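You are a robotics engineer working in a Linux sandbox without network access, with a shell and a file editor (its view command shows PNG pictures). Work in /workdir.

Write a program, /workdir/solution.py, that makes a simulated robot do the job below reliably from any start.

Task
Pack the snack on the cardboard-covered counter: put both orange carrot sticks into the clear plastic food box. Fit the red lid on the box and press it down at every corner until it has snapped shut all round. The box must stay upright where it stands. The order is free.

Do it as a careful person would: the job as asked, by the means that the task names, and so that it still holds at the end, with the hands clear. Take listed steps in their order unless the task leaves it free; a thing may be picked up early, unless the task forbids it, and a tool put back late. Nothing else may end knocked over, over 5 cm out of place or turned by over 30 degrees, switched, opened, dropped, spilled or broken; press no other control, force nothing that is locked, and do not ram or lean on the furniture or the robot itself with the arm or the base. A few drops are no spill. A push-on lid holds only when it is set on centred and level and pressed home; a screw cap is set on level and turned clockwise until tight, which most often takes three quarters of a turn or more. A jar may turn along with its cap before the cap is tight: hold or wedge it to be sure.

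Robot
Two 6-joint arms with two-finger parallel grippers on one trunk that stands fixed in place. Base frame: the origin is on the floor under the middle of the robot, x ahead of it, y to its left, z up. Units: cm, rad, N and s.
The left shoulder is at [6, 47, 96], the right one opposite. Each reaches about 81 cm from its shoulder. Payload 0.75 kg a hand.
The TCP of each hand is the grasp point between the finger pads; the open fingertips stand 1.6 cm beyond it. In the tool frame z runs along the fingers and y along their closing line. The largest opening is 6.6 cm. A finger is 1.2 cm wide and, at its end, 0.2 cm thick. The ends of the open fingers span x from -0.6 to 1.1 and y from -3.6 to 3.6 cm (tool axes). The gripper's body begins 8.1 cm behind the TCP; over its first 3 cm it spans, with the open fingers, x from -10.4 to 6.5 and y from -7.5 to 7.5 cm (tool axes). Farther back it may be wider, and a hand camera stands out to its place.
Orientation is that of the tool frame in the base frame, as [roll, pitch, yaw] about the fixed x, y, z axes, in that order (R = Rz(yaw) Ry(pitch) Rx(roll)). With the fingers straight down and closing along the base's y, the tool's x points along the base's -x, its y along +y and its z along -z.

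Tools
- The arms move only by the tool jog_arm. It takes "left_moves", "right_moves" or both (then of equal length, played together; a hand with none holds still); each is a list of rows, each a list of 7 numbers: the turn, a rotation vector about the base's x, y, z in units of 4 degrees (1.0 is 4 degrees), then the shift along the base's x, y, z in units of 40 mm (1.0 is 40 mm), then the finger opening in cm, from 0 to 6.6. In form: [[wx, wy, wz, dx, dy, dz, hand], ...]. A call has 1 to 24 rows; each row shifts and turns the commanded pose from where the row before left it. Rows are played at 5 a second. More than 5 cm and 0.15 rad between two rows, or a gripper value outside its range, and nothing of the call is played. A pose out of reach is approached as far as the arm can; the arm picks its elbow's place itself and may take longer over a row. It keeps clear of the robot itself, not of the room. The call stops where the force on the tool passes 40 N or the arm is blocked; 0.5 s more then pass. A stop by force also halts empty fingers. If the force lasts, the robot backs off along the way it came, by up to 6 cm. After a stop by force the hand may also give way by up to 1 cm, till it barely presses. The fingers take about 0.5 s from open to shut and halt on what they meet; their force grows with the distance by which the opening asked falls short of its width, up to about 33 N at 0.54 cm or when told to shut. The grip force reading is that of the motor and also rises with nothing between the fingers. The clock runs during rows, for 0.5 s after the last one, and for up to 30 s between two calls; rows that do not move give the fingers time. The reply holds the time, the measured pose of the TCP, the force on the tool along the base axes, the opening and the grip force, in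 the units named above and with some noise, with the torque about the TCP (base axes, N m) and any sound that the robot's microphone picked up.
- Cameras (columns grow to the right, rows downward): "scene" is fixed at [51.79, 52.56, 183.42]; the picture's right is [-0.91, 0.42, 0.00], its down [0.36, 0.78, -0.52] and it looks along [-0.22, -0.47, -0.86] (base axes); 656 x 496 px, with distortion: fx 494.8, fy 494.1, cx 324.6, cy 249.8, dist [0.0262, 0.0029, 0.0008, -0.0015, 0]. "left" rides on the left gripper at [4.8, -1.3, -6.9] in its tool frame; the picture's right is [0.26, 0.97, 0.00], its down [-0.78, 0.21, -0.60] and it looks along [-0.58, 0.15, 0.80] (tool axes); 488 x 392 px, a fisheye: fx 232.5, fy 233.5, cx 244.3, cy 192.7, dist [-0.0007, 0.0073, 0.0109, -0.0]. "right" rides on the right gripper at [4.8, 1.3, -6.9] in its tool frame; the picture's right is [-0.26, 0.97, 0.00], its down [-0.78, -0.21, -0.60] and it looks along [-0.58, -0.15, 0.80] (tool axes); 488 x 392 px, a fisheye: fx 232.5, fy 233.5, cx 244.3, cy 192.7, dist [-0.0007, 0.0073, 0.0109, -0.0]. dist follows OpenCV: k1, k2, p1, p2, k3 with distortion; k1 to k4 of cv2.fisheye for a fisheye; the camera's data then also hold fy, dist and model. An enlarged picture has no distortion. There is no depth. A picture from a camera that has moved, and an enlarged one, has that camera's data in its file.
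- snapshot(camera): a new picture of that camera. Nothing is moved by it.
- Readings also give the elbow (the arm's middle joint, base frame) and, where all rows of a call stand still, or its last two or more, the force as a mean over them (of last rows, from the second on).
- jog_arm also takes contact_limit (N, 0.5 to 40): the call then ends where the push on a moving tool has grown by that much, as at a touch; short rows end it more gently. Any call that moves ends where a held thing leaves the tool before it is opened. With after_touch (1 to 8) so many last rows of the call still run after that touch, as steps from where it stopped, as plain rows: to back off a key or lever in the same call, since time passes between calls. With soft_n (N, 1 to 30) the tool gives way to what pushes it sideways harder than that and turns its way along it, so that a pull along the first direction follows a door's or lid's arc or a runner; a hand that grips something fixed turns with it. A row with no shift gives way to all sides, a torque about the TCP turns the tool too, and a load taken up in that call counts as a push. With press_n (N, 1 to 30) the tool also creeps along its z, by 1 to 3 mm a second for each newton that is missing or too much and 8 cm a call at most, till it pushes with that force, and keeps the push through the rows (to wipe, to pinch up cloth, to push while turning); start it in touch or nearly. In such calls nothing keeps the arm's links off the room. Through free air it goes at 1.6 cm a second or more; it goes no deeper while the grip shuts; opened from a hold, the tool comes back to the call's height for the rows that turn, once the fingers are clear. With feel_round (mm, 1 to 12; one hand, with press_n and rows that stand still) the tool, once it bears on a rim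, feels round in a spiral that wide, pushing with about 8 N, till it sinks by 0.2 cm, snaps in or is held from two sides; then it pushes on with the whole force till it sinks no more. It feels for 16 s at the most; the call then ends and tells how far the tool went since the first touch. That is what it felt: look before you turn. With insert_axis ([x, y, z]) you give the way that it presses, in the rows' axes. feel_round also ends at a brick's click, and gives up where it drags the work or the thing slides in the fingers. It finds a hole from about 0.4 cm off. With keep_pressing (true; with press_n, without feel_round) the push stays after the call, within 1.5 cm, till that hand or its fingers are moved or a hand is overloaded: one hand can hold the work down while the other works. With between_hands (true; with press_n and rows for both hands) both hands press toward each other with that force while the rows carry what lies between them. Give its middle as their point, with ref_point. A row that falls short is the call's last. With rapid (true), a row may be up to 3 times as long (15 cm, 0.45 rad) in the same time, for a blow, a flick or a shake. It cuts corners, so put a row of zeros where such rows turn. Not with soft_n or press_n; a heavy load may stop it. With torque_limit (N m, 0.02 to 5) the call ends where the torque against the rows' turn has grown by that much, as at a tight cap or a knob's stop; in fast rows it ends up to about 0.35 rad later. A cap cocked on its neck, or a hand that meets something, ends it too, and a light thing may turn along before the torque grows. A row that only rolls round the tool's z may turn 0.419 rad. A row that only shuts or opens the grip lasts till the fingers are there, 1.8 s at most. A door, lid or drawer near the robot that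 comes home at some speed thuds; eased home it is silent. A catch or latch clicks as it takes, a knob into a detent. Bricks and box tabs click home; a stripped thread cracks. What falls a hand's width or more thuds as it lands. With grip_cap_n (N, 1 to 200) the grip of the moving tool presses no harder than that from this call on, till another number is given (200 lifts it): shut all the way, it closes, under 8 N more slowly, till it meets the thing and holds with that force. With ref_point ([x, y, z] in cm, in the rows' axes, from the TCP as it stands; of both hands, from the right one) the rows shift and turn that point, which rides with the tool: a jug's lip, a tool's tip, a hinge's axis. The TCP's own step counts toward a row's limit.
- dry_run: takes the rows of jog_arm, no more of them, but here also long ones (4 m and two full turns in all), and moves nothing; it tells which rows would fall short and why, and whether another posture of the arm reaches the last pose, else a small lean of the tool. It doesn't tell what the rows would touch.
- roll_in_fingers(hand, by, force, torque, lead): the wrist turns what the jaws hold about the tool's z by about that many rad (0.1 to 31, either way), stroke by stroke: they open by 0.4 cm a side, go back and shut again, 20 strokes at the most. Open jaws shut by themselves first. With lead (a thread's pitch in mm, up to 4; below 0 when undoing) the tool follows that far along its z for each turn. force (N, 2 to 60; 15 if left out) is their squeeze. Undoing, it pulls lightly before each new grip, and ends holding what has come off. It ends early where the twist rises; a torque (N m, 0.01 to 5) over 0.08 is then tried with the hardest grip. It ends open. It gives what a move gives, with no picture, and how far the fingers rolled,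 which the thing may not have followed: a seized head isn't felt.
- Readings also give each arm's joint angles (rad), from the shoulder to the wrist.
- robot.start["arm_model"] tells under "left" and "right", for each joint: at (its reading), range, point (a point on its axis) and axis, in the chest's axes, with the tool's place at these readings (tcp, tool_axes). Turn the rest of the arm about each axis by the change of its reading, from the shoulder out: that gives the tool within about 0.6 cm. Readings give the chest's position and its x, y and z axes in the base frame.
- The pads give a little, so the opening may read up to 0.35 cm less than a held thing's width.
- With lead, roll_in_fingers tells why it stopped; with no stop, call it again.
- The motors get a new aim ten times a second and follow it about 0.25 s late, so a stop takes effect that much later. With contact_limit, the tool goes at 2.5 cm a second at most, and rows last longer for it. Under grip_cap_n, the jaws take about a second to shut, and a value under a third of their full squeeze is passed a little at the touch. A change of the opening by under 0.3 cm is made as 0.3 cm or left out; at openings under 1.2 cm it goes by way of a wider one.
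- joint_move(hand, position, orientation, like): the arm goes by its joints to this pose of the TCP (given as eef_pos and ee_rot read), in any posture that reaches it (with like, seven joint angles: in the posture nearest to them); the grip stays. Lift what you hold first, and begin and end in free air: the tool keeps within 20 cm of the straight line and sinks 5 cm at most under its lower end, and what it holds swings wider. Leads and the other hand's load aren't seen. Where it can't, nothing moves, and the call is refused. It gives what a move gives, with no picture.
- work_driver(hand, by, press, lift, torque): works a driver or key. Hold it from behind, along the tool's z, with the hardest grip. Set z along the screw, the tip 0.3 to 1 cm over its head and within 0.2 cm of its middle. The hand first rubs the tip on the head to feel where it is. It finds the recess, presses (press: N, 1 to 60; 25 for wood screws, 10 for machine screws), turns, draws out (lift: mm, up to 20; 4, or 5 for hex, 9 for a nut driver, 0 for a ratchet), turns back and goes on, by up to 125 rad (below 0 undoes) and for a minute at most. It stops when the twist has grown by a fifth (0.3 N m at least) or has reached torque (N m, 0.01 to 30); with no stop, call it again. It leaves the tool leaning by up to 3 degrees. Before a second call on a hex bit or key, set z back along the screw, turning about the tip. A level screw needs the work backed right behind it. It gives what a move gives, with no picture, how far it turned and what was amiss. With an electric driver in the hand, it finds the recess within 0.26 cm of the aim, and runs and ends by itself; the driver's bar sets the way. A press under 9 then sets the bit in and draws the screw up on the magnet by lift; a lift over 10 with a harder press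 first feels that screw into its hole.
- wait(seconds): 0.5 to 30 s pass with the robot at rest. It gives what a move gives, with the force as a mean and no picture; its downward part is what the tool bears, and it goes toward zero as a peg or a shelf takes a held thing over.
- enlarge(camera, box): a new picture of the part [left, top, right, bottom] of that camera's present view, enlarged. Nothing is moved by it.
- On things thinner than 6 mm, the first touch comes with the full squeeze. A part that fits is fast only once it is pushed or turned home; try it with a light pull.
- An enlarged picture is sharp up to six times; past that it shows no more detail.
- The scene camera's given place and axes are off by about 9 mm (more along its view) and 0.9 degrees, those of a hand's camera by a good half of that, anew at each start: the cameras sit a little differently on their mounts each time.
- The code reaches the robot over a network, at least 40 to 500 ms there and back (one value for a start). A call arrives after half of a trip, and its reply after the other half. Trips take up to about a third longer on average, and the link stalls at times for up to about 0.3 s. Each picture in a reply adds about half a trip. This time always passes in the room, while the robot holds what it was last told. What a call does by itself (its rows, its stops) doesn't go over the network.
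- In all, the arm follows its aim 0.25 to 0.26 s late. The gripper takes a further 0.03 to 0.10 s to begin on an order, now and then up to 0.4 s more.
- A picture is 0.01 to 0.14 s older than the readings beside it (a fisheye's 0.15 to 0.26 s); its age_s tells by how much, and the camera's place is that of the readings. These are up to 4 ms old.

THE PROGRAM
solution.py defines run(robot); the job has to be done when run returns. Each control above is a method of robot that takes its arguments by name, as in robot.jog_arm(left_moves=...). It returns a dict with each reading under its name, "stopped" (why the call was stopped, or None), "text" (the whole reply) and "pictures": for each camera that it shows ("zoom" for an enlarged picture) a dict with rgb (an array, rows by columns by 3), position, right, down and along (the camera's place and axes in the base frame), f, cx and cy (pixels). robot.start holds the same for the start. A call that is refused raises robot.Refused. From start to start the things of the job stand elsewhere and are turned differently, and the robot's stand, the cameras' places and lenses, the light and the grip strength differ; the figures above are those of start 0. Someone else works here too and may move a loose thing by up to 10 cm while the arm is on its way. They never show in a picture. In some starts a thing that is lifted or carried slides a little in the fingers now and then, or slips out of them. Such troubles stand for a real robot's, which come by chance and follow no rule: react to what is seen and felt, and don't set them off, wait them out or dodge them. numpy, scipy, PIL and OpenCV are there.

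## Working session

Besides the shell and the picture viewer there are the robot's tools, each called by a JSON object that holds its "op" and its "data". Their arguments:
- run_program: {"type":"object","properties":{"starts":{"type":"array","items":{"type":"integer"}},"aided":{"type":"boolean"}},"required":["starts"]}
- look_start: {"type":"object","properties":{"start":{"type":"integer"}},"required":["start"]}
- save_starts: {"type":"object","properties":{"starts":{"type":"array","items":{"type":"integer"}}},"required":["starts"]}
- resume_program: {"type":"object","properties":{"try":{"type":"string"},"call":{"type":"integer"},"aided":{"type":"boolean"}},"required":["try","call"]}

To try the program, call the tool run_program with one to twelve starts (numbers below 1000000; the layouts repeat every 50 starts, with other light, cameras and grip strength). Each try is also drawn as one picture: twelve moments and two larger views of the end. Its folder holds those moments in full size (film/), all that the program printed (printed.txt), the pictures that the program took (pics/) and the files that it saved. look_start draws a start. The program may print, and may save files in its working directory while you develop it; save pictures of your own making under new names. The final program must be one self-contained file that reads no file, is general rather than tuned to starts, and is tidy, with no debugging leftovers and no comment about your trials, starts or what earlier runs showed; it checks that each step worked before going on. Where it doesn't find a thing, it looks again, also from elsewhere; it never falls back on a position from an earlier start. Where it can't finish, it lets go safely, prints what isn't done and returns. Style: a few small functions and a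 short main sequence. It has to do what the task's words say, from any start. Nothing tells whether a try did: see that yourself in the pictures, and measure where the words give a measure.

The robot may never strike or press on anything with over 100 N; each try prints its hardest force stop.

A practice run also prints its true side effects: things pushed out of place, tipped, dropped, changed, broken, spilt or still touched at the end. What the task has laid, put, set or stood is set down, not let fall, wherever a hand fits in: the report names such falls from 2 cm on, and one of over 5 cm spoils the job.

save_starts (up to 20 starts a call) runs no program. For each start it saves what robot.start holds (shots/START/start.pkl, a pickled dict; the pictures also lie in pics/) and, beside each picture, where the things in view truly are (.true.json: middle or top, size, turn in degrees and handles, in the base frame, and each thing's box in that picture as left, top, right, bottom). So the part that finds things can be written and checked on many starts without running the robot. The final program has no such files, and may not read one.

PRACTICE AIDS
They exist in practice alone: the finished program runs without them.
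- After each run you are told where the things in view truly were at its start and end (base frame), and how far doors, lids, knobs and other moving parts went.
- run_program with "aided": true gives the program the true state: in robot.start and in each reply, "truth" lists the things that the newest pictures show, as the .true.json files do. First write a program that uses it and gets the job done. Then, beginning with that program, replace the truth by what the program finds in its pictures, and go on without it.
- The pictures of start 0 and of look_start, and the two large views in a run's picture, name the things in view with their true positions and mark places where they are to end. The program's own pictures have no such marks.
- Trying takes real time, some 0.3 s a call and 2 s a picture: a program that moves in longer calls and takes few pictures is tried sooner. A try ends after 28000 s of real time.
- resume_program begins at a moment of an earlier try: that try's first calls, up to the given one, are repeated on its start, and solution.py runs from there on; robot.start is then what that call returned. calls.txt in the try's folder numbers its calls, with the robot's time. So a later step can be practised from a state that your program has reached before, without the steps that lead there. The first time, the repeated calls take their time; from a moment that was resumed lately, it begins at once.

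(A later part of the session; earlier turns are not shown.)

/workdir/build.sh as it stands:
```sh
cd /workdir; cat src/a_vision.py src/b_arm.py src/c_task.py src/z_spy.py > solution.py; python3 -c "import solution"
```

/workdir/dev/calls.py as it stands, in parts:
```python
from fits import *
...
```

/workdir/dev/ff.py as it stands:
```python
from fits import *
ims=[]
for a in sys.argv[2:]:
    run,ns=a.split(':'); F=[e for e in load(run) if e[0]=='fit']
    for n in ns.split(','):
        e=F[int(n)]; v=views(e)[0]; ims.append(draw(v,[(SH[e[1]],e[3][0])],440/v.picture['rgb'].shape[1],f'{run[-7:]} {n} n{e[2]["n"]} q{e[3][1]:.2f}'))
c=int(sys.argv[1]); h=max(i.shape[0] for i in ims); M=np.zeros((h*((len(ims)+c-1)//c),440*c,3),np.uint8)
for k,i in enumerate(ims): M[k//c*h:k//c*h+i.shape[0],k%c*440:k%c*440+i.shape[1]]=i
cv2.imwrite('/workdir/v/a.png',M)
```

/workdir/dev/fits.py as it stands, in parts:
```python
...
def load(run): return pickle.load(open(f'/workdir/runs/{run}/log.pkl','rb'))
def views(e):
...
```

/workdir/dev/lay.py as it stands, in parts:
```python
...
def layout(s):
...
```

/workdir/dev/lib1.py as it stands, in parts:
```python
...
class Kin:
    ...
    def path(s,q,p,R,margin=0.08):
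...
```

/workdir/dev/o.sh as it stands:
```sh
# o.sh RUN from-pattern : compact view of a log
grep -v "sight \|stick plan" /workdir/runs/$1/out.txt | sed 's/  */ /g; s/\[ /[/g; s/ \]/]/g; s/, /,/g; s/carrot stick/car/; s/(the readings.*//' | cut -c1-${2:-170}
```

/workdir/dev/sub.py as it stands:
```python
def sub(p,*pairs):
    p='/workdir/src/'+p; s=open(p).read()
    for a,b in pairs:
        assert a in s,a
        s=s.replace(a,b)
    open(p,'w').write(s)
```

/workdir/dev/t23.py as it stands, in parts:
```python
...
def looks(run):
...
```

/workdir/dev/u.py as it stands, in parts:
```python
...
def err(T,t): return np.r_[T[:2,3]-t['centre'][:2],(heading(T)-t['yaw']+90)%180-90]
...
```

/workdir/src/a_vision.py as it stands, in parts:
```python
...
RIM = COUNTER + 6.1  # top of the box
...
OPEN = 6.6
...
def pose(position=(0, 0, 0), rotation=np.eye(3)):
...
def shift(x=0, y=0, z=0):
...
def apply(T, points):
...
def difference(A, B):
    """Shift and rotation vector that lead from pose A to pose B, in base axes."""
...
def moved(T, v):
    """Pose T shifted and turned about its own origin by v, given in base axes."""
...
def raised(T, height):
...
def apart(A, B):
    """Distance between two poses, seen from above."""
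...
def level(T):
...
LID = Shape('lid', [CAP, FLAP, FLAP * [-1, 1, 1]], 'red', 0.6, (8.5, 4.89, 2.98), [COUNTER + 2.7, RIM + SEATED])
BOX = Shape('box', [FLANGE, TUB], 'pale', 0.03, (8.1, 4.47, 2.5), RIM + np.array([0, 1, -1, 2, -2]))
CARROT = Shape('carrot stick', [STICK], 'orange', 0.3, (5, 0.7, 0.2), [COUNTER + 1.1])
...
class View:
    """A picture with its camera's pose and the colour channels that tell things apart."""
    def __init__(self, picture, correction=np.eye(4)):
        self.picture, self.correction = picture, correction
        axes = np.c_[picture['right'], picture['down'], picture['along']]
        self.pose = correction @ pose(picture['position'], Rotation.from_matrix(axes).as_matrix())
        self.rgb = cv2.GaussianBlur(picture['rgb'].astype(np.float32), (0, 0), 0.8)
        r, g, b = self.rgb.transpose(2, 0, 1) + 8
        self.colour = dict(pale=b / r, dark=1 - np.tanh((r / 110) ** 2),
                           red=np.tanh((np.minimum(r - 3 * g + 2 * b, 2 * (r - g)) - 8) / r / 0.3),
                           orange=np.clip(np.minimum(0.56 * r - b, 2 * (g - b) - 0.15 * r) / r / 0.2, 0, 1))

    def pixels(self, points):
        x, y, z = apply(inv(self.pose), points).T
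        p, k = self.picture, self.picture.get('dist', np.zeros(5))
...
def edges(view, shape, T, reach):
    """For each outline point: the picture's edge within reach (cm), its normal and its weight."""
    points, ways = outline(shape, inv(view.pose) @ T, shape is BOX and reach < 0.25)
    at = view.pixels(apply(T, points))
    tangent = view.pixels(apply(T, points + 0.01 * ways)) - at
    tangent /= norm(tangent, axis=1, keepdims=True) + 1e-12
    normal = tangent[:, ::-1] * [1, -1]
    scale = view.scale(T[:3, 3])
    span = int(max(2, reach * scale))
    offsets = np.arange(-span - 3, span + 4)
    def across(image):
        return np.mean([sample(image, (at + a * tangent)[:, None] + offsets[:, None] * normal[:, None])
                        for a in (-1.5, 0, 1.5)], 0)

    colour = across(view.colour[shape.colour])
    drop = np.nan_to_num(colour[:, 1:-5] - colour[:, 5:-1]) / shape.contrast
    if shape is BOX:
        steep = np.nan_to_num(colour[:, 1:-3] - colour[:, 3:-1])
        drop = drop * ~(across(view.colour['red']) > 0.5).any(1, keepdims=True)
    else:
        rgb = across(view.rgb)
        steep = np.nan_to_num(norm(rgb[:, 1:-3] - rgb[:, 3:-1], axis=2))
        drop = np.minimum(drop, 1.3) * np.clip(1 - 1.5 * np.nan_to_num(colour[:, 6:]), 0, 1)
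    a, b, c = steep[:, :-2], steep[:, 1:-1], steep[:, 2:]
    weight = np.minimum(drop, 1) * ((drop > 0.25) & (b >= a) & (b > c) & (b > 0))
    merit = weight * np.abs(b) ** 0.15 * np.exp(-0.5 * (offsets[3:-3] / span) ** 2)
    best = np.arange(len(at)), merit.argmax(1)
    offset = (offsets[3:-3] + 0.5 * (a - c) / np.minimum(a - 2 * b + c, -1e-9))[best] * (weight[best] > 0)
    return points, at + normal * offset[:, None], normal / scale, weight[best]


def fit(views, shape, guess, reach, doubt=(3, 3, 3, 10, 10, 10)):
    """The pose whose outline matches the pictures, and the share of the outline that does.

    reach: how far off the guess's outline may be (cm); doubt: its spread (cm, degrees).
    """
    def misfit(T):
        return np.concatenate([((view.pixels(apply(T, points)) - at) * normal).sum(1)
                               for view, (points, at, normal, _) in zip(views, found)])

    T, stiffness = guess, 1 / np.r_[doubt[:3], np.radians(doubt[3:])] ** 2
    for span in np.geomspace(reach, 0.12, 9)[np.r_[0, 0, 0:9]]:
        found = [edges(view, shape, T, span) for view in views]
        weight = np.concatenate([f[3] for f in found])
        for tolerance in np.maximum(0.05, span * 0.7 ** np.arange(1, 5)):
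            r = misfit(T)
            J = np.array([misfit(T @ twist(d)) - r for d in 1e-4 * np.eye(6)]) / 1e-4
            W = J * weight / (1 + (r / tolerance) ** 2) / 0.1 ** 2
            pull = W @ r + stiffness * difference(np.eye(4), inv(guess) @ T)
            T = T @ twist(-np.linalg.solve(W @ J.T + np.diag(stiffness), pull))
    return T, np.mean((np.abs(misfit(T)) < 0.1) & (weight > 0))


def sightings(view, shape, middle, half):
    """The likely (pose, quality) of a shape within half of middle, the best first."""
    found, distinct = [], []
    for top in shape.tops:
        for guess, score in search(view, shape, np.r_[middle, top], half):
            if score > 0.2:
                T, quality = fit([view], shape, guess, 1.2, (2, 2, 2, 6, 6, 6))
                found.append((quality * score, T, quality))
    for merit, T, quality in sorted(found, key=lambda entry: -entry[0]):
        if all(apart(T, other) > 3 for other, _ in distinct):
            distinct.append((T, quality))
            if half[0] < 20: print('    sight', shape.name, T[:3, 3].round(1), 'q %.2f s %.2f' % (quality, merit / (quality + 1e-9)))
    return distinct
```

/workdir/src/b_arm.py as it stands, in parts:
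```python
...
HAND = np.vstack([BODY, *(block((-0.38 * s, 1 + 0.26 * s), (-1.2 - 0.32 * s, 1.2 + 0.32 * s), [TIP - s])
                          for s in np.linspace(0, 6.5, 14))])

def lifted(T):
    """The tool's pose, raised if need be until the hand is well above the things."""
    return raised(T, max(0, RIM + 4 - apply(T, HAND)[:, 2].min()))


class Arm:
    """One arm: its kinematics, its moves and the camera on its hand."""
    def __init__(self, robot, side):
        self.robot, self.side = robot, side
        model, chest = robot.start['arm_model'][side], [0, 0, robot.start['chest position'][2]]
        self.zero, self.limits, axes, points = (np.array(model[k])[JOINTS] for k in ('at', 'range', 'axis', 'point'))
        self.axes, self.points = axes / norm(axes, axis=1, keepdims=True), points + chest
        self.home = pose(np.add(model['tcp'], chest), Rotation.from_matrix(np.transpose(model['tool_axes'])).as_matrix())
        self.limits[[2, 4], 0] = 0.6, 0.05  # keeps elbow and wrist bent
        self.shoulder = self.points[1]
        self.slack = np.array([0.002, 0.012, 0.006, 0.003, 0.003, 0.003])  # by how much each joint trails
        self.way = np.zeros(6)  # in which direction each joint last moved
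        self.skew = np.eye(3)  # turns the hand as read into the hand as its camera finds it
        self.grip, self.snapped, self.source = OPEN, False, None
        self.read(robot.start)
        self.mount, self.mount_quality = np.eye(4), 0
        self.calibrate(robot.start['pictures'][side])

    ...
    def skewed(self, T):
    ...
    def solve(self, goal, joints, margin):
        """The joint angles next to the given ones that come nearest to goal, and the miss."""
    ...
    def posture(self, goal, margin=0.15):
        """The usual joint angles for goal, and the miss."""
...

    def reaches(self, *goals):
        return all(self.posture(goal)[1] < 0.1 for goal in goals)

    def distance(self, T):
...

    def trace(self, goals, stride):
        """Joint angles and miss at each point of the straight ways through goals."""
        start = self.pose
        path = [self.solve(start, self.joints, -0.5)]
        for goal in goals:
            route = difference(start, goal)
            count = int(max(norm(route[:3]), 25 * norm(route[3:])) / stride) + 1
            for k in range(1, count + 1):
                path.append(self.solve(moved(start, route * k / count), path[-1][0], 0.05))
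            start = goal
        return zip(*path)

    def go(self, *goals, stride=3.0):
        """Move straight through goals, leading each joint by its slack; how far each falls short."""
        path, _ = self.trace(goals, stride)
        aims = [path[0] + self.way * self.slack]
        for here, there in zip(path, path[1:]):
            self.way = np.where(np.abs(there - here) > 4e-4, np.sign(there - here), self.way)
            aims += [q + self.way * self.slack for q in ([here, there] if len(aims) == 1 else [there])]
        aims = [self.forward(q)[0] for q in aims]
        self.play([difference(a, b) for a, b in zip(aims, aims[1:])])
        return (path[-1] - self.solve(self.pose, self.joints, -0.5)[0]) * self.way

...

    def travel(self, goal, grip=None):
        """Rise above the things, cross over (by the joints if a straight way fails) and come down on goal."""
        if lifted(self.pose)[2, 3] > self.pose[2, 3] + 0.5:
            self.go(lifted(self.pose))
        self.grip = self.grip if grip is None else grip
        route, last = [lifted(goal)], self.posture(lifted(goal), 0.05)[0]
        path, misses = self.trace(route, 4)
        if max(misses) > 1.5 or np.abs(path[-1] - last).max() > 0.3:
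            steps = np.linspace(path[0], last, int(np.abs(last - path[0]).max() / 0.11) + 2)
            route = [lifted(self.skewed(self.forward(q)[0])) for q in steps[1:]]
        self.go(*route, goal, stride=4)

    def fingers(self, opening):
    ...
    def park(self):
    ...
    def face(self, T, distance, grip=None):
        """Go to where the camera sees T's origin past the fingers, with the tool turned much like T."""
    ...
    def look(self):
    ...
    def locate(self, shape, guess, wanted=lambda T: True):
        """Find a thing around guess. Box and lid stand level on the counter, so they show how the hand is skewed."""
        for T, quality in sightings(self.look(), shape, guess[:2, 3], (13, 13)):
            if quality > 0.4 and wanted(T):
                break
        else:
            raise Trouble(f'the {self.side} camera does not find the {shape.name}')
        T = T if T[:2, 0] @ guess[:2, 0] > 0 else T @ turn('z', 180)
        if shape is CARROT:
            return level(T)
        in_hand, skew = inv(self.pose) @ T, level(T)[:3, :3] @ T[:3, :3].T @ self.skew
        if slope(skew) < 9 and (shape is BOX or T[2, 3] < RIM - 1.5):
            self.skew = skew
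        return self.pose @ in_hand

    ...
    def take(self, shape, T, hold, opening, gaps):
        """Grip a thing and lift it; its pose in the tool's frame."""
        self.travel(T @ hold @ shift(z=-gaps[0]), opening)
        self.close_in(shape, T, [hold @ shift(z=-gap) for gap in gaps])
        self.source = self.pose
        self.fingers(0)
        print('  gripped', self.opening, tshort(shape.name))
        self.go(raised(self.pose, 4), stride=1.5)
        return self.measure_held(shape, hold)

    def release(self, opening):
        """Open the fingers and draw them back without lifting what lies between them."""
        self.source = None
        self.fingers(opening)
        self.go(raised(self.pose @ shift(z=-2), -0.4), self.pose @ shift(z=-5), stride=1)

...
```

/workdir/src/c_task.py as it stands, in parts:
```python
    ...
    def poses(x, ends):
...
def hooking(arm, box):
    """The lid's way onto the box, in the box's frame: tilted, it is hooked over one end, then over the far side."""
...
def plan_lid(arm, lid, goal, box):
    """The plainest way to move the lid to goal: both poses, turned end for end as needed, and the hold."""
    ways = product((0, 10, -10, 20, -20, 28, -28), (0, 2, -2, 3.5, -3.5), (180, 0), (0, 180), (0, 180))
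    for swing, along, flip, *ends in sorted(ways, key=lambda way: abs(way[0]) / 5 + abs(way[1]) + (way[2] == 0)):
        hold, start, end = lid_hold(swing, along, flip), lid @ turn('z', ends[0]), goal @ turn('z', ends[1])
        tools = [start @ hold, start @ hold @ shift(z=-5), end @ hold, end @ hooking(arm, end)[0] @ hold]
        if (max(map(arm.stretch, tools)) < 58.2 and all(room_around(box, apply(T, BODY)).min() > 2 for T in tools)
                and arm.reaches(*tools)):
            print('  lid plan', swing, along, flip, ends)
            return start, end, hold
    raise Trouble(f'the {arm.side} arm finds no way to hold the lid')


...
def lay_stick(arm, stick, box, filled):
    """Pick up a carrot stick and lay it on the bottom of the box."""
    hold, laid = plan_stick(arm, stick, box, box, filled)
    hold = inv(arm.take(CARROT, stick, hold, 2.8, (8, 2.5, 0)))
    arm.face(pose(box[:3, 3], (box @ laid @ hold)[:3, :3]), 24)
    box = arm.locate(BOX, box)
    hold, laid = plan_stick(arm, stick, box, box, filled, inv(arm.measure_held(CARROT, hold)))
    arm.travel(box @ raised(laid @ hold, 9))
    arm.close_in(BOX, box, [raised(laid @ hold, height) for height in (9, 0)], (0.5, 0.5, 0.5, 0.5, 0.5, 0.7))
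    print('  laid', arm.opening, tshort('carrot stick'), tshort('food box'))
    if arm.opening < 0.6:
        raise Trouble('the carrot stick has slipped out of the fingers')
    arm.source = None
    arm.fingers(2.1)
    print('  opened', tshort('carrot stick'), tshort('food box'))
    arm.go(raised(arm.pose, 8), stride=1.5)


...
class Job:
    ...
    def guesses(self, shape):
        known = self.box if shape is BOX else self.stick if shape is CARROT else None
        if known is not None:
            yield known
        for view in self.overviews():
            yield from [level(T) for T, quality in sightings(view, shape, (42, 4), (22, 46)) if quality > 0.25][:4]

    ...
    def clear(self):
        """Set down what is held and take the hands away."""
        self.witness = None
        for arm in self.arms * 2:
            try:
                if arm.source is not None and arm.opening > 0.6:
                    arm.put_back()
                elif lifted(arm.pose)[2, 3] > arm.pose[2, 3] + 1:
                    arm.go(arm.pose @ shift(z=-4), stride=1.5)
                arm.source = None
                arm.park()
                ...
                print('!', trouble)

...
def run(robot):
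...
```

```bash
cd /workdir/dev; python3 calls.py 019_start1 236 246 right | sed 's/  */ /g' | cut -c1-170; for r in 019_start22 019_start1 019_start8; do python3 fits.py $r | awk '$2=="pale"' | awk '{print $1,$3,$(NF-1),$NF}' | awk '{if($2!=p){printf "%s:n%s(%s) ",$1,$2,$4}; p=$2}'; echo; done; sh o.sh 019_start8 | grep -v "close car\|gripped" | sed -n '12,34p'| cut -c1-150
```

```text
236 jog 2 488.2 r [ 30.86 -28.29 93.75] [ 1.13 -0.22 2.55 -1.27 0.85 -2.62] F[-5. -8. 3.] o3.18 ['f 40.9 -4.3 94.5 -168 0', 'l 36.0 -27.0 93.3 -90 0'] 
237 jog 2 489.3 r [ 31.02 -28.2 93.68] [ 1.12 -0.21 2.55 -1.28 0.85 -2.62] F[-7. -9. 0.] o3.18 ['f 40.9 -4.3 94.5 -168 0', 'l 36.0 -27.0 93.3 -90 0'] 
238 jog 3 491.0 r [ 31.13 -28.17 93.68] [ 1.12 -0.21 2.54 -1.29 0.84 -2.63] F[-6. -9. -1.] o1.93 ['f 40.9 -4.3 94.5 -168 0', 'l 36.1 -27.0 93.3 -90 0'] 
239 jog 4 492.5 r [ 31.19 -28.17 97.48] [ 1.11 -0.32 2.48 -1.15 0.9 -2.85] F[ 1. 0. -10.] o1.93 ['f 40.9 -4.3 94.5 -168 0', 'l 36.2 -27.0 97.2 -90 0'] 
240 wai 0 493.7 r [ 31.2 -28.17 97.61] [ 1.11 -0.32 2.47 -1.14 0.9 -2.85] F[ 1. 2. -8.] o1.93 ['f 40.9 -4.3 94.5 -168 0', 'l 36.2 -27.1 97.3 -90 0'] 
241 snapshot
242 jog 3 495.4 r [ 31.14 -27.97 103.17] [ 1.15 -0.41 2.37 -1.07 1.03 -2.99] F[ 3. 0. -8.] o1.93 ['f 40.9 -4.3 94.5 -168 0', 'l 36.2 -27.1 103.2 -92 3'] 
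243 jog 24 501.1 r [ 31.93 -22.31 103.21] [ 0.92 -0.13 1.84 -0.3 1.25 -1.76] F[ -8. -10. -8.] o1.93 ['f 40.9 -4.3 94.5 -168 0', 'l 33.1 -24.7 99.1 157 62'] 
244 jog 24 506.5 r [ 37.42 -11.93 103.55] [ 0.66 0.2 1.48 0.47 1.24 -0.35] F[-12. -10. -5.] o1.93 ['f 42.1 -4.0 94.5 -174 0', 'l 34.9 -8.7 100.1 49 38'] 
245 jog 10 509.2 r [ 41.74 -9.02 103.78] [0.56 0.32 1.4 0.78 1.17 0.11] F[-15. -9. -4.] o1.93 ['f 42.1 -4.0 94.5 -174 0', 'l 40.2 -4.1 101.9 12 11'] 
246 enlarge
2:n3(1.2) 12:n6(1.2) 26:n13(1.2) 42:n39(1.2) 53:n48(0.75) 54:n60(1.2) 68:n67(1.2) 85:n92(1.2) 96:n101(0.75) 97:n113(1.2) 107:n119(1.2) 124:n144(1.2) 135:n154(0.75) 136:n167(1.2) 146:n173(1.2) 163:n198(1.2) 174:n206(0.75) 175:n219(1.2) 185:n225(1.2) 202:n252(1.2) 213:n261(0.75) 214:n272(1.2) 224:n278(1.2) 241:n303(1.2) 252:n312(0.75) 253:n327(1.2) 263:n333(1.2) 279:n357(1.2) 290:n366(0.75) 291:n379(1.2) 301:n385(1.2) 318:n410(1.2) 329:n419(0.75) 
2:n3(1.2) 12:n6(1.2) 26:n13(1.2) 43:n37(1.2) 54:n47(0.75) 55:n60(1.2) 65:n66(1.2) 82:n91(1.2) 93:n97(0.75) 94:n109(1.2) 104:n115(1.2) 121:n139(1.2) 132:n148(0.75) 133:n160(1.2) 147:n167(1.2) 163:n192(1.2) 174:n201(0.75) 175:n211(1.2) 193:n221(1.2) 203:n224(0.6) 209:n246(0.6) 214:n265(1.2) 228:n271(1.2) 238:n274(0.6) 244:n296(0.6) 249:n312(1.2) 263:n318(1.2) 273:n321(0.6) 279:n345(0.6) 
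2:n3(1.2) 12:n6(1.2) 33:n32(1.2) 44:n41(0.75) 45:n51(1.2) 65:n76(1.2) 76:n91(1.2) 92:n117(1.2) 102:n130(1.2) 118:n154(1.2) 129:n163(0.75) 130:n173(1.2) 144:n180(1.2) 158:n186(1.2) 168:n189(0.6) 174:n212(0.6) 
 found [37.42 2.08 97.27 -0. 0. 44.1] [(37.7,2.4,94.5,-134.0,0)] skew [-1.86 1.42 -0.03]
! sticks seen 0.94 1 129.0
find car [41.31 29.86 92.58 0. 0. 84.53] left 55 133.4
 found [42.82 30.11 92.03 0. 0. 82.51] [(43.1,30.5,92.0,-96.0,0),(37.8,1.8,92.4,47.0,0)] skew [-1.86 1.42 -0.03]
 held car [0.11 -0.1 0.21 1.25 -1.39 0.22] 0.68 1.06 [(43.1,30.5,96.3,-96.0,0),(37.8,1.8,92.4,47.0,0)]
 held car [0.23 0.08 -0.14 -0.7 2.81 0.58] 0.64 1.06 [(40.5,10.5,109.0,-137.0,20),(37.8,1.8,92.4,47.0,0)]
! the left arm finds no way to lay the car in the box 78 180.0
find box [37.42 2.08 97.27 -0. 0. 44.1] left 88 203.5
 found [37.65 2.33 97.29 0. 0. 44.26] [(37.7,2.4,94.5,-134.0,0)] skew [-1. 0.66 0.55]
! sticks seen 0.90 1 218.5
find car [42.82 30.11 92.03 0. 0. 82.51] left 93 218.5
 found [42.76 30.45 92.07 0. 0. 83.71] [(42.9,30.5,92.0,-95.0,0),(37.8,1.8,92.4,47.0,0)] skew [-1. 0.66 0.55]
 held car [0.04 -0.12 0.28 1.58 -1.65 -0.11] 0.66 1.1 [(42.9,30.5,96.0,-95.0,0),(37.8,1.8,92.4,47.0,0)]
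! the left camera does not find the box 117 258.8
find box [37.65 2.33 97.29 0. 0. 44.26] left 127 289.5
 found [37.56 2.26 97.29 0. 0. 44.45] [(37.7,2.4,94.5,-134.0,0)] skew [-1.59 1.16 0.54]
! sticks seen 0.96 1 304.5
find car [42.76 30.45 92.07 0. 0. 83.71] left 132 304.5
 found [42.75 30.24 92.14 0. 0. 83.72] [(43.0,30.5,92.0,-94.0,0),(37.8,1.8,92.4,47.0,0)] skew [-1.59 1.16 0.54]
 held car [0.09 -0.11 0.24 1.5 -1.95 0.42] 0.68 1.06 [(43.3,30.4,95.9,-94.0,1),(37.8,1.8,92.4,47.0,0)]
 held car [0.17 0.06 -0.03 -0.01 0.67 0.12] 0.67 1.06 [(40.2,10.9,109.9,-137.0,19),(37.8,1.8,92.4,47.0,0)]
 close box [39.9 3.98 97.38 -0.05 -0.15 42.66] 0.32 [(37.7,2.4,94.5,-134.0,0)]
 laid 1.06 [(39.5,3.7,93.5,-136.0,0),(38.5,1.7,92.4,47.0,0)] [(37.9,2.4,94.5,-134.0,0)]
```

```bash
cd /workdir/dev; python3 ff.py 3 019_start22:96,85 019_start1:43,82 019_start8:92,129; grep "sight box" ../runs/019_start1/out.txt | sed -n '3,12p' | sed 's/  */ /g'
```

```text
 sight box [41.4 -4.9 98. ] q 0.91 s 0.86
 sight box [ 46.7 -11.4 93.8] q 0.47 s 0.38
 sight box [ 27.8 -16. 96.8] q 0.28 s 0.34
 sight box [ 47.3 -7.7 101.7] q 0.24 s 0.37
 sight box [41.2 -5.1 97.4] q 1.00 s 0.99
 sight box [41.4 -4.6 97.7] q 0.90 s 0.92
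 sight box [35.9 4.3 95.3] q 0.44 s 0.38
 sight box [ 32.8 4.8 100.8] q 0.39 s 0.39
 sight box [29.8 1.9 94.7] q 0.30 s 0.39
 sight box [ 33.5 -15.9 101.3] q 0.23 s 0.40
```

View /workdir/v/a.png

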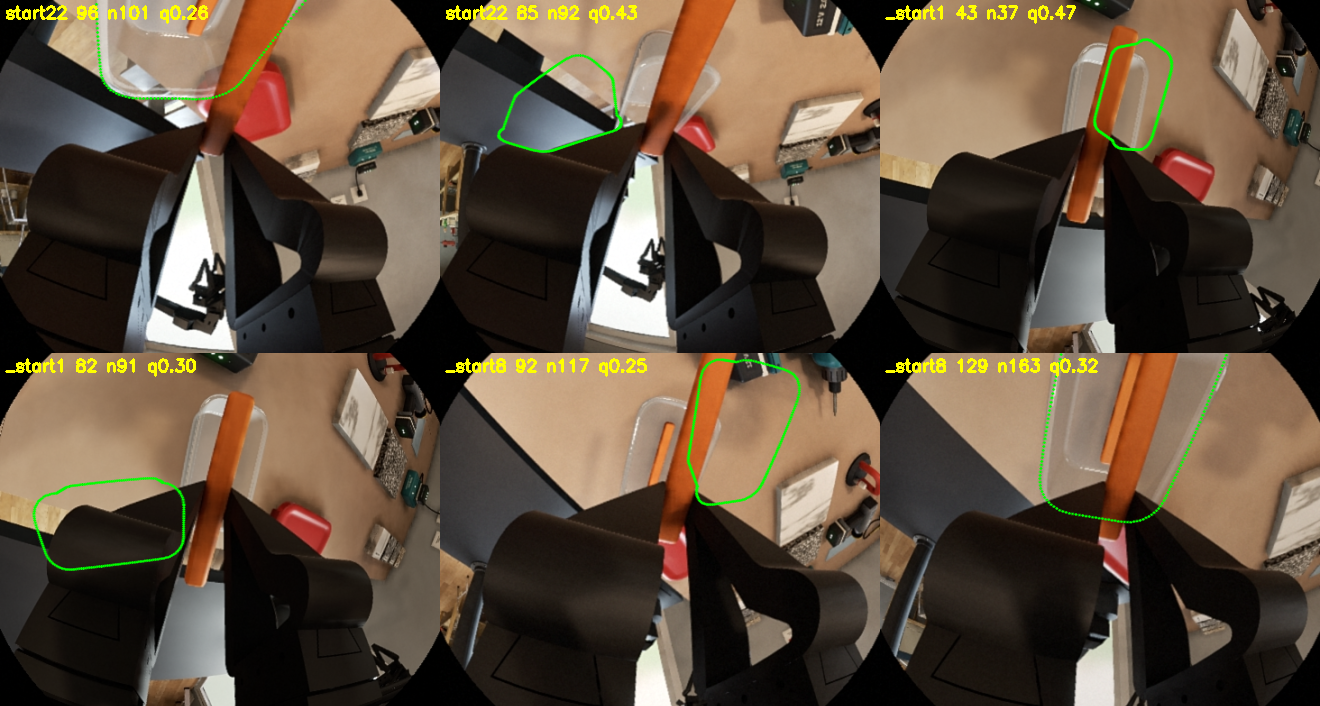

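```bash
cd /workdir/dev; python3 - <<'EOF'
from sub import sub
sub('a_vision.py',
('''                           orange=np.clip(np.minimum(0.56 * r - b, 2 * (g - b) - 0.15 * r) / r / 0.2, 0, 1))
''','''                           orange=np.clip(np.minimum(0.56 * r - b, 2 * (g - b) - 0.15 * r) / r / 0.2, 0, 1))
        opaque = (self.colour['red'] > 0.3) | (self.colour['orange'] > 0.3) | (r < 60)
        self.colour['pale'][cv2.dilate(np.uint8(opaque), np.ones((5, 5))) > 0] = np.nan
'''),
('''        drop = drop * ~(across(view.colour['red']) > 0.5).any(1, keepdims=True)
''',''),
('''    return points, at + normal * offset[:, None], normal / scale, weight[best]
''','''    return points, at + normal * offset[:, None], normal / scale, weight[best], ~np.isnan(colour).any(1)
'''),
('''    """For each outline point: the picture's edge within reach (cm), its normal and its weight."""''',
'''    """For each outline point: the picture's edge within reach (cm), its normal, its weight, and if it is in view."""'''),
('''for view, (points, at, normal, _) in zip''','''for view, (points, at, normal, *_) in zip'''),
('''    return T, np.mean((np.abs(misfit(T)) < 0.1) & (weight > 0))
''','''    in_view = np.concatenate([f[4] for f in found])
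    return T, np.mean((np.abs(misfit(T)) < 0.1) & (weight > 0)) / max(in_view.mean(), 0.4)
'''))
EOF
grep -c "fit(\[" ../src/*.py; grep -n "fit(\[" ../src/*.py | grep -v "fit(\[view\]\|fit(\[self.look()\]\|fit(\[View(picture)\]\|fit(\[zoom"
cat > t28.py <<'EOF'
"""near looks at the box with a stick in hand: convergence from offset guesses"""
from fits import *
import glob,os
from multiprocessing import Pool
def near(run):
    L=load(run); out=[]
    for e in L:
        if e[0]=='call':
            if e[1] in('snapshot','enlarge'): cam=(e[1],e[2]['camera']); tr=e[3].get('truth',[])
            continue
        if e[1]=='pale' and e[2]['reach'] in(.75,1.5) and cam[0]=='snapshot':
            t=[x for x in tr if x['name']=='food box']
            if t and apart(e[3][0],shift(*t[0]['centre']))<4: out.append((run,e,t[0]))
    return out[:3]
def one(a):
    cv2.setNumThreads(1); run,e,t=a; v=views(e)[0]; rng=np.random.default_rng(0)
    T0,q0=fit([v],BOX,level(e[3][0]),.75,(.5,.5,.5,.5,.5,.7)); s=''
    for k in range(8):
        d=rng.normal(size=3); d*=[1.5,1.5,.7]/norm(d)*rng.uniform(.8,1.4)
        T,q=fit([v],BOX,moved(T0,np.r_[d,0,0,rng.normal()*.04]),2,(1.5,1.5,.7,.7,.7,2.5)); er=difference(T,T0)
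        s+=' %.2f'%q+('' if norm(er[:3])<.45 else '(%.1f)'%norm(er[:3]))
    far=[fit([v],BOX,moved(T0,np.r_[5*np.cos(a),5*np.sin(a),0,0,0,0]),2,(1.5,1.5,.7,.7,.7,2.5)) for a in np.arange(6)]
    return f"{run[1:3]}{run[9:]} {e[2]['n']} {err(T0,t).round(1)} z{T0[2,3]:.1f} q{q0:.2f} |{s} | far "+'%.2f'%max([q for T,q in far if apart(T,T0)>1]+[0])
if __name__=='__main__':
    D=[]
    for r in sorted(glob.glob('/workdir/runs/01[89]_*')): D+=near(os.path.basename(r))
    print(*Pool(2).map(one,D),sep='\n')
EOF
python3 t28.py | sed 's/  */ /g; s/\[ /[/g; s/0\./\./g'
```

```text
../src/a_vision.py:1
../src/b_arm.py:4
../src/c_task.py:2
../src/z_spy.py:0
1810 47 [-.1 .4 -.5] z97.7 q1.01 | 1.01 1.00 1.00 1.01 1.01 1.01 1.01 1.01 | far .79
1810 99 [-.2 .4 -2.6] z97.7 q1.02 | 1.02 1.01 1.02 1.02 1.02 1.02 1.02 1.02 | far .75
182 45 [-.6 -.2 .3] z97.2 q1.00 | 1.00 1.00 1.00 .69(6.8) 1.00 1.00 .70(6.8) 1.00 | far .42
182 94 [-.4 -.3 -5.3] z97.6 q1.01 | 1.01 1.01 1.01 1.02 1.02 1.02 .92(5.2) .94(2.9) | far .73
1820 43 [-.6 -.7 -1.1] z97.5 q.69 | .67(2.4) .69(2.4) .69(2.4) .68(2.4) .67(2.4) .75(2.7) .68(2.4) .76(2.7) | far .68
1820 88 [-1.4 -1.9 -.2] z97.4 q.90 | .92(1.7) .92 .93(1.7) .94(1.8) .93(1.7) .87(2.8) .94(1.8) .84(2.9) | far .95
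184 42 [. .3 .2] z97.4 q1.03 | .72(1.1) .74(3.4) .73(1.1) .72(1.1) .75(3.4) .72(1.1) .72(1.1) .73(1.1) | far .86
184 89 [-. .7 1.2] z97.4 q.76 | .81 .67(4.0) .81 .78(4.1) .67(4.0) .80 .81 .78(4.1) | far .77
191 148 [-.3 -.7 .9] z97.8 q1.09 | 1.09 .79(6.6) 1.10 1.10 .79(6.6) 1.11 1.11 1.11 | far .43
191 201 [-.2 -.6 -. ] z97.9 q1.01 | 1.01 1.01 1.00 1.01 .67(6.8) 1.01 1.01 1.01 | far .44
1913 83 [-.2 .1 .2] z97.6 q.96 | .96 .96 .96 .96 .96 .96 .95 .95 | far .88
1913 170 [. -.2 -.2] z97.5 q1.04 | 1.04 1.04 1.04 1.05 .78(4.2) 1.04 1.04 1.05 | far .67
192 80 [-.1 .1 2.5] z97.4 q1.03 | 1.03 1.03 1.03 1.01 1.01 1.03 .96(4.6) .96(2.7) | far .83
192 161 [-.5 .1 2. ] z97.3 q.93 | .99 .98 .99 .99 .99 .99 .73(5.2) .88(2.6) | far .89
1920 44 [-.7 -.7 -.2] z97.6 q1.03 | 1.01 .56(2.8) 1.03 1.03 .56(2.8) 1.03 1.03 .73(3.9) | far .84
1920 94 [-1. -.9 -.6] z97.5 q.83 | .80(.8) .73(4.1) .80(.7) .79(1.2) .75(4.5) .79(1.0) .79(1.1) .92(3.5) | far .93
1922 48 [-.9 -.9 -1.5] z95.7 q.62 | .77(6.7) .76(6.7) .76(6.7) .78(6.7) .76(6.7) .78(6.7) .77(6.7) .38(1.5) | far .76
1922 101 [.7 .4 -1.9] z96.7 q.40 | .38 .75(8.3) .73(9.4) .75(9.4) .76(8.3) .76(8.4) .77(8.4) .36(2.6) | far .76
1922 261 [.2 -.2 -2. ] z96.6 q.37 | .73(8.1) .73(8.1) .75(8.2) .14(3.1) .73(8.1) .58(5.9) .61(5.5) .18(8.6) | far .73
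198 41 [.1 -.1 -1.4] z97.3 q.96 | .98 .98 .98 .74(2.9) .98 .86(1.9) .74(2.9) .96(2.0) | far .96
198 163 [2.4 1.7 -3.6] z97.3 q.53 | .71(.6) .67(3.4) .71(.5) .72 .67(3.4) .67(1.0) .70 .68(1.0) | far .65
```

```bash
cd /workdir/dev; cat > t29.py <<'EOF'
from fits import *
import glob,os,re
# where the stick truly lay, against what each look would have given
for r in sorted(glob.glob('/workdir/runs/01[789]_*')):
    run=os.path.basename(r); L=load(run); looks={'left':[],'right':[]}
    for e in L:
        if e[0]=='call':
            if 'left_eef_pos' in e[3]: last=e[3]
            if e[1] in('snapshot','enlarge'): cam=(e[1],e[2]['camera']); tr=e[3].get('truth',[])
            continue
        if e[1]!='pale' or cam[0]!='snapshot' or cam[1]=='scene': continue
        t=[x for x in tr if x['name']=='food box']; side=cam[1]
        if not t: continue
        if e[2]['reach']==1.2:
            if not looks[side] or looks[side][-1][0]!=e[2]['n']: looks[side].append([e[2]['n'],0,None])
            if e[3][1]>looks[side][-1][1]: looks[side][-1][1:]=e[3][1],level(e[3][0]@inv(e[3][0])@e[3][0]),e[2]['poses'][0],e[3][0],last
        elif e[2]['reach'] in(.75,1.5):
            v=views(e)[0]; T0,q0=fit([v],BOX,level(e[3][0]),.75,(.5,.5,.5,.5,.5,.7))
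            if q0<.92: continue
            s=''
            for n,q,_,C,T,lst in looks[side][-2:]:
                tcp=np.array(lst[side+'_eef_pos']); p=tcp+level(T)[:3,:3]@T[:3,:3].T@(T[:3,3]-tcp)
                s+=f' | n{n} q{q:.2f} {(T0[:3,3]-p).round(1)}'
            print(run[1:3]+run[9:],e[2]['n'],'roll %.1f'%last[side+'_joint angles'][6],s)
EOF
python3 t29.py | sed 's/  */ /g; s/\[ /[/g; s/0\./\./g'
```

```text
1710 47 roll -.6 | n13 q.97 [.1 -.2 .2] | n38 q.76 [.2 -. -.1]
1710 99 roll -.6 | n65 q.97 [.1 -. .2] | n90 q.75 [.2 -. -.1]
172 45 roll 2.2 | n13 q.85 [-.2 . -.4] | n36 q.68 [.1 -.1 .1]
172 129 roll -1.2 | n98 q.88 [.2 .3 -.3] | n120 q.75 [.4 .2 .2]
1720 42 roll 1.8 | n6 q.92 [-.1 .1 -. ] | n33 q.66 [.4 .1 .1]
1720 88 roll -1.5 | n53 q.96 [.6 .5 -.1] | n79 q.71 [.2 -.2 .2]
174 42 roll .4 | n6 q.90 [-. .1 .1] | n33 q.71 [.1 . .2]
1810 47 roll -.7 | n13 q.97 [. -.2 .2] | n38 q.73 [.2 . -. ]
1810 99 roll -.6 | n65 q.95 [-. -.1 .2] | n90 q.78 [.5 . -.1]
182 45 roll 2.2 | n13 q.84 [-.2 .2 -.3] | n36 q.69 [.1 -.2 .2]
182 94 roll -1.2 | n63 q.85 [-.3 -.1 -.2] | n85 q.74 [.7 .6 -.1]
184 42 roll .4 | n6 q.88 [.1 .2 .1] | n33 q.74 [. -.1 .1]
191 148 roll -1.8 | n115 q.88 [-.5 -.6 . ] | n139 q.54 [-.2 -.1 -.2]
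191 201 roll -1.8 | n167 q.91 [-.4 -.5 .1] | n192 q.57 [-.1 -.1 -.1]
1913 83 roll 1.1 | n47 q.83 [-.3 .5 .2] | n74 q.63 [-.1 -. -.2]
1913 170 roll 1.0 | n132 q.95 [-.2 .8 .1] | n161 q.72 [.1 .2 -.1]
192 80 roll -.8 | n46 q.83 [.2 -.2 -. ] | n73 q.69 [.5 .1 .1]
192 161 roll -.7 | n128 q.84 [-.2 -.3 -.1] | n153 q.67 [.5 .2 .4]
1920 44 roll 1.8 | n6 q.92 [-.1 .1 . ] | n35 q.66 [.4 -. .2]
198 41 roll -1.4 | n6 q.95 [.3 .1 -. ] | n32 q.48 [3.2 1.3 .3]
```

```bash
cd /workdir/dev; python3 - <<'EOF'
from sub import sub
sub('b_arm.py',
('''def lifted(T):
    """The tool's pose, raised if need be until the hand is well above the things."""
    return raised(T, max(0, RIM + 4 - apply(T, HAND)[:, 2].min()))


''',''),
('''        self.grip, self.snapped, self.source = OPEN, False, None
''','''        self.grip, self.snapped = OPEN, False
        self.hull, self.source = HAND, None  # the hand with what it holds, and the tool's pose to put that back
'''),
('''    def reaches(self, *goals):
        return all(self.posture(goal)[1] < 0.1 for goal in goals)
''','''    def trace(self, joints, poses, stride, margin=0.05):
        """Joint angles and miss at each point of the straight ways from pose to pose."""
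        path = [self.solve(poses[0], joints, -0.5)]
        for start, goal in zip(poses, poses[1:]):
            route = difference(start, goal)
            count = int(max(norm(route[:3]), 25 * norm(route[3:])) / stride) + 1
            for k in range(1, count + 1):
                path.append(self.solve(moved(start, route * k / count), path[-1][0], margin))
        return zip(*path)

    def follows(self, poses):
        """Whether the tool can go straight from pose to pose."""
        joints, miss = self.posture(poses[0])
        return miss < 0.1 and max(list(self.trace(joints, poses, 4, 0.15))[1]) < 0.3
'''),
('''    def trace(self, goals, stride):
        """Joint angles and miss at each point of the straight ways through goals."""
        start = self.pose
        path = [self.solve(start, self.joints, -0.5)]
        for goal in goals:
            route = difference(start, goal)
            count = int(max(norm(route[:3]), 25 * norm(route[3:])) / stride) + 1
            for k in range(1, count + 1):
                path.append(self.solve(moved(start, route * k / count), path[-1][0], 0.05))
            start = goal
        return zip(*path)

''',''),
('path, _ = self.trace(goals, stride)','path, _ = self.trace(self.joints, [self.pose, *goals], stride)'),
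('path, misses = self.trace(route, 4)','path, misses = self.trace(self.joints, [self.pose, *route], 4)'),
('''    def travel(self, goal, grip=None):''','''    def lifted(self, T):
        """The tool's pose, raised if need be until the hand and what it holds are above the things."""
        return raised(T, max(0, RIM + 3.5 - apply(T, self.hull)[:, 2].min()))

    def travel(self, goal, grip=None):'''),
('''        if lifted(self.pose)[2, 3] > self.pose[2, 3] + 0.5:
            self.go(lifted(self.pose))''','''        if self.lifted(self.pose)[2, 3] > self.pose[2, 3] + 0.5:
            self.go(self.lifted(self.pose))'''),
('[lifted(goal)], self.posture(lifted(goal), 0.05)','[self.lifted(goal)], self.posture(self.lifted(goal), 0.05)'),
('[lifted(self.skewed(','[self.lifted(self.skewed('),
('''        self.source = self.pose
''','''        self.hull, self.source = np.vstack([HAND, apply(inv(hold), np.vstack(shape.parts))]), self.pose
'''),
('''        self.source = None
        self.fingers(opening)
''','''        self.let_go(opening)
'''),
('''    def release(self, opening):''','''    def let_go(self, opening):
        self.hull, self.source = HAND, None
        self.fingers(opening)

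    def release(self, opening):'''),
('''        for T, quality in sightings(self.look(), shape, guess[:2, 3], (13, 13)):
            if quality > 0.4 and wanted(T):''','''        for T, merit in sightings(self.look(), shape, guess[:2, 3], (13, 13)):
            if merit > 0.36 and wanted(T):'''),
)
sub('a_vision.py',
('''    """The likely (pose, quality) of''','''    """The likely (pose, merit) of'''),
('''            distinct.append((T, quality))
            if half[0] < 20: print''','''            distinct.append((T, merit))
            print'''))
sub('c_task.py',
('''        tools = [start @ hold, start @ hold @ shift(z=-5), end @ hold, end @ hooking(arm, end)[0] @ hold]
''','''        over = end @ hooking(arm, end)[0] @ hold
        tools = [start @ hold @ shift(z=-5), start @ hold, raised(start @ hold, 9), raised(over, 3), over, end @ hold]
'''),
('''arm.reaches(*tools)''','''arm.follows(tools)'''),
('''    arm.face(pose(box[:3, 3], (box @ laid @ hold)[:3, :3]), 24)
''','''    aim = pose(box[:3, 3], (box @ laid @ hold)[:3, :3])
    arm.face(min((aim @ shift(-2, aside) for aside in (10, -10)), key=arm.distance), 24)
'''),
('''    arm.source = None
    arm.fingers(2.1)
''','''    arm.let_go(2.1)
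'''),
('''elif lifted(arm.pose)''','''elif arm.lifted(arm.pose)'''),
('''                arm.source = None
                arm.park()''','''                arm.hull, arm.source = HAND, None
                arm.park()'''),
('''for T, quality in sightings(view, shape, (42, 4), (22, 46)) if quality > 0.25]''','''for T, merit in sightings(view, shape, (42, 4), (22, 46)) if merit > 0.1]'''),
)
EOF
cd ..; cat src/a_vision.py src/b_arm.py src/c_task.py > /tmp/plan.py; time python3 dev/t19.py l; cat > dev/t30.py <<'EOF'
from u import *
import a_vision; a_vision.print=lambda *a:0
from multiprocessing import Pool
def one(s):
    cv2.setNumThreads(1)
    v=View(pickle.load(open(f'/workdir/shots/{s}/start.pkl','rb'))['pictures']['scene']); l=layout(s%50); r=[]
    for sh,ts in((BOX,[l['box']]),(LID,[l['lid']]),(CARROT,l['car'])):
        S=sightings(v,sh,(42,4),(22,46)); ok=[min(norm(T[:2,3]-t['centre'][:2]) for t in ts)<4.5 for T,m in S]
        r.append(','.join('%s%.0f'%('' if o else 'x',100*m) for o,(T,m) in list(zip(ok,S))[:len(ts)+1]))
    return '%d: '%s+' '.join(r)
if __name__=='__main__':
    import os
    print(*Pool(2).map(one,sorted(int(x) for x in os.listdir('/workdir/shots'))[:40]),sep=' | ')
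EOF
echo; time python3 dev/t30.py
```

```text
0 0 -2 180 | 1 -28 2 0 | 2 0 0 180 | 3 0 0 180 | 4 0 0 180 | 5 10 0 180 | 6 0 0 180 | 7 0 0 180 | 8 -20 0 180 | 9 -28 0 0 | 10 0 0 180 | 11 0 0 180 | 12 -20 0 0 | 13 -20 3.5 180 | 14 -20 0 0 | 15 0 0 180 | 16 -20 0 0 | 17 0 2 180 | 18 0 0 180 | 19 -20 0 0 | 20 28 2 180 | 21 0 0 180 | 22 28 0 180 | 23 0 0 180 | 24 0 0 180 | 25 0 0 180 | 26 -28 0 0 | 27 0 0 180 | 28 -20 0 0 | 29 -28 2 0 | 30 0 0 180 | 31 0 -2 180 | 32 28 0 180 | 33 0 0 180 | 34 0 0 180 | 35 10 2 180 | 36 0 0 180 | 37 -28 0 180 | 38 -28 0 180 | 39 0 0 180 | 
0: 87,34 107 69,42,x19 | 1: 85 107 43,37,x13 | 2: 82 108 56,45,x14 | 3: 63 77 36,29,x15 | 4: 61,x18 99 37,33,x17 | 5: 63,24 83 62,41,x9 | 6: 59,x29 109 67,44,x9 | 7: 88 121 81,54,12 | 8: 64,x37 78 48,45,x10 | 9: x48,11 67 42,41,x10 | 10: 55 98 x62,43 | 11: 70,x20 77 65,50,x14 | 12: 58,x21 80 74,49,x20 | 13: 38,17 78 70,56,14 | 14: 37 82 77,56,29 | 15: 77 93 55,51,15 | 16: 40,19 95 63,39,x14 | 17: 73 89 67,66,19 | 18: x53,31 78,67 36,32,x16 | 19: 93 87 64,43,x13 | 20: 87 72 40,36,7 | 21: 45,x10 39,x23 50,x40,24 | 22: 60 68 78,44,x24 | 23: 44,22 94 29,9,9 | 24: 24,x16 82 43,38 | 25: 38,x9 92 33,24,x20 | 26: 83 104 55,38,x18 | 27: 94 98 41,35,4 | 28: 64,x21 73 40,32,x9 | 29: 69 119 57,29 | 30: 42 110 70,55,x16 | 31: 63 74 44,41,10 | 32: 79 117 65,51,x9 | 33: 50,x21 81 37,27,x21 | 34: 91 94 37,35,x6 | 35: 82 82 40,33 | 36: 87 96 41,35,x12 | 37: 51 79 79,58,17 | 38: 35,x17 71 63,43 | 39: 57 100 38,28,x18
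real	0m27.549s
user	0m27.503s
sys	0m0.160s

real	5m32.660s
user	10m36.328s
sys	0m7.679s
```

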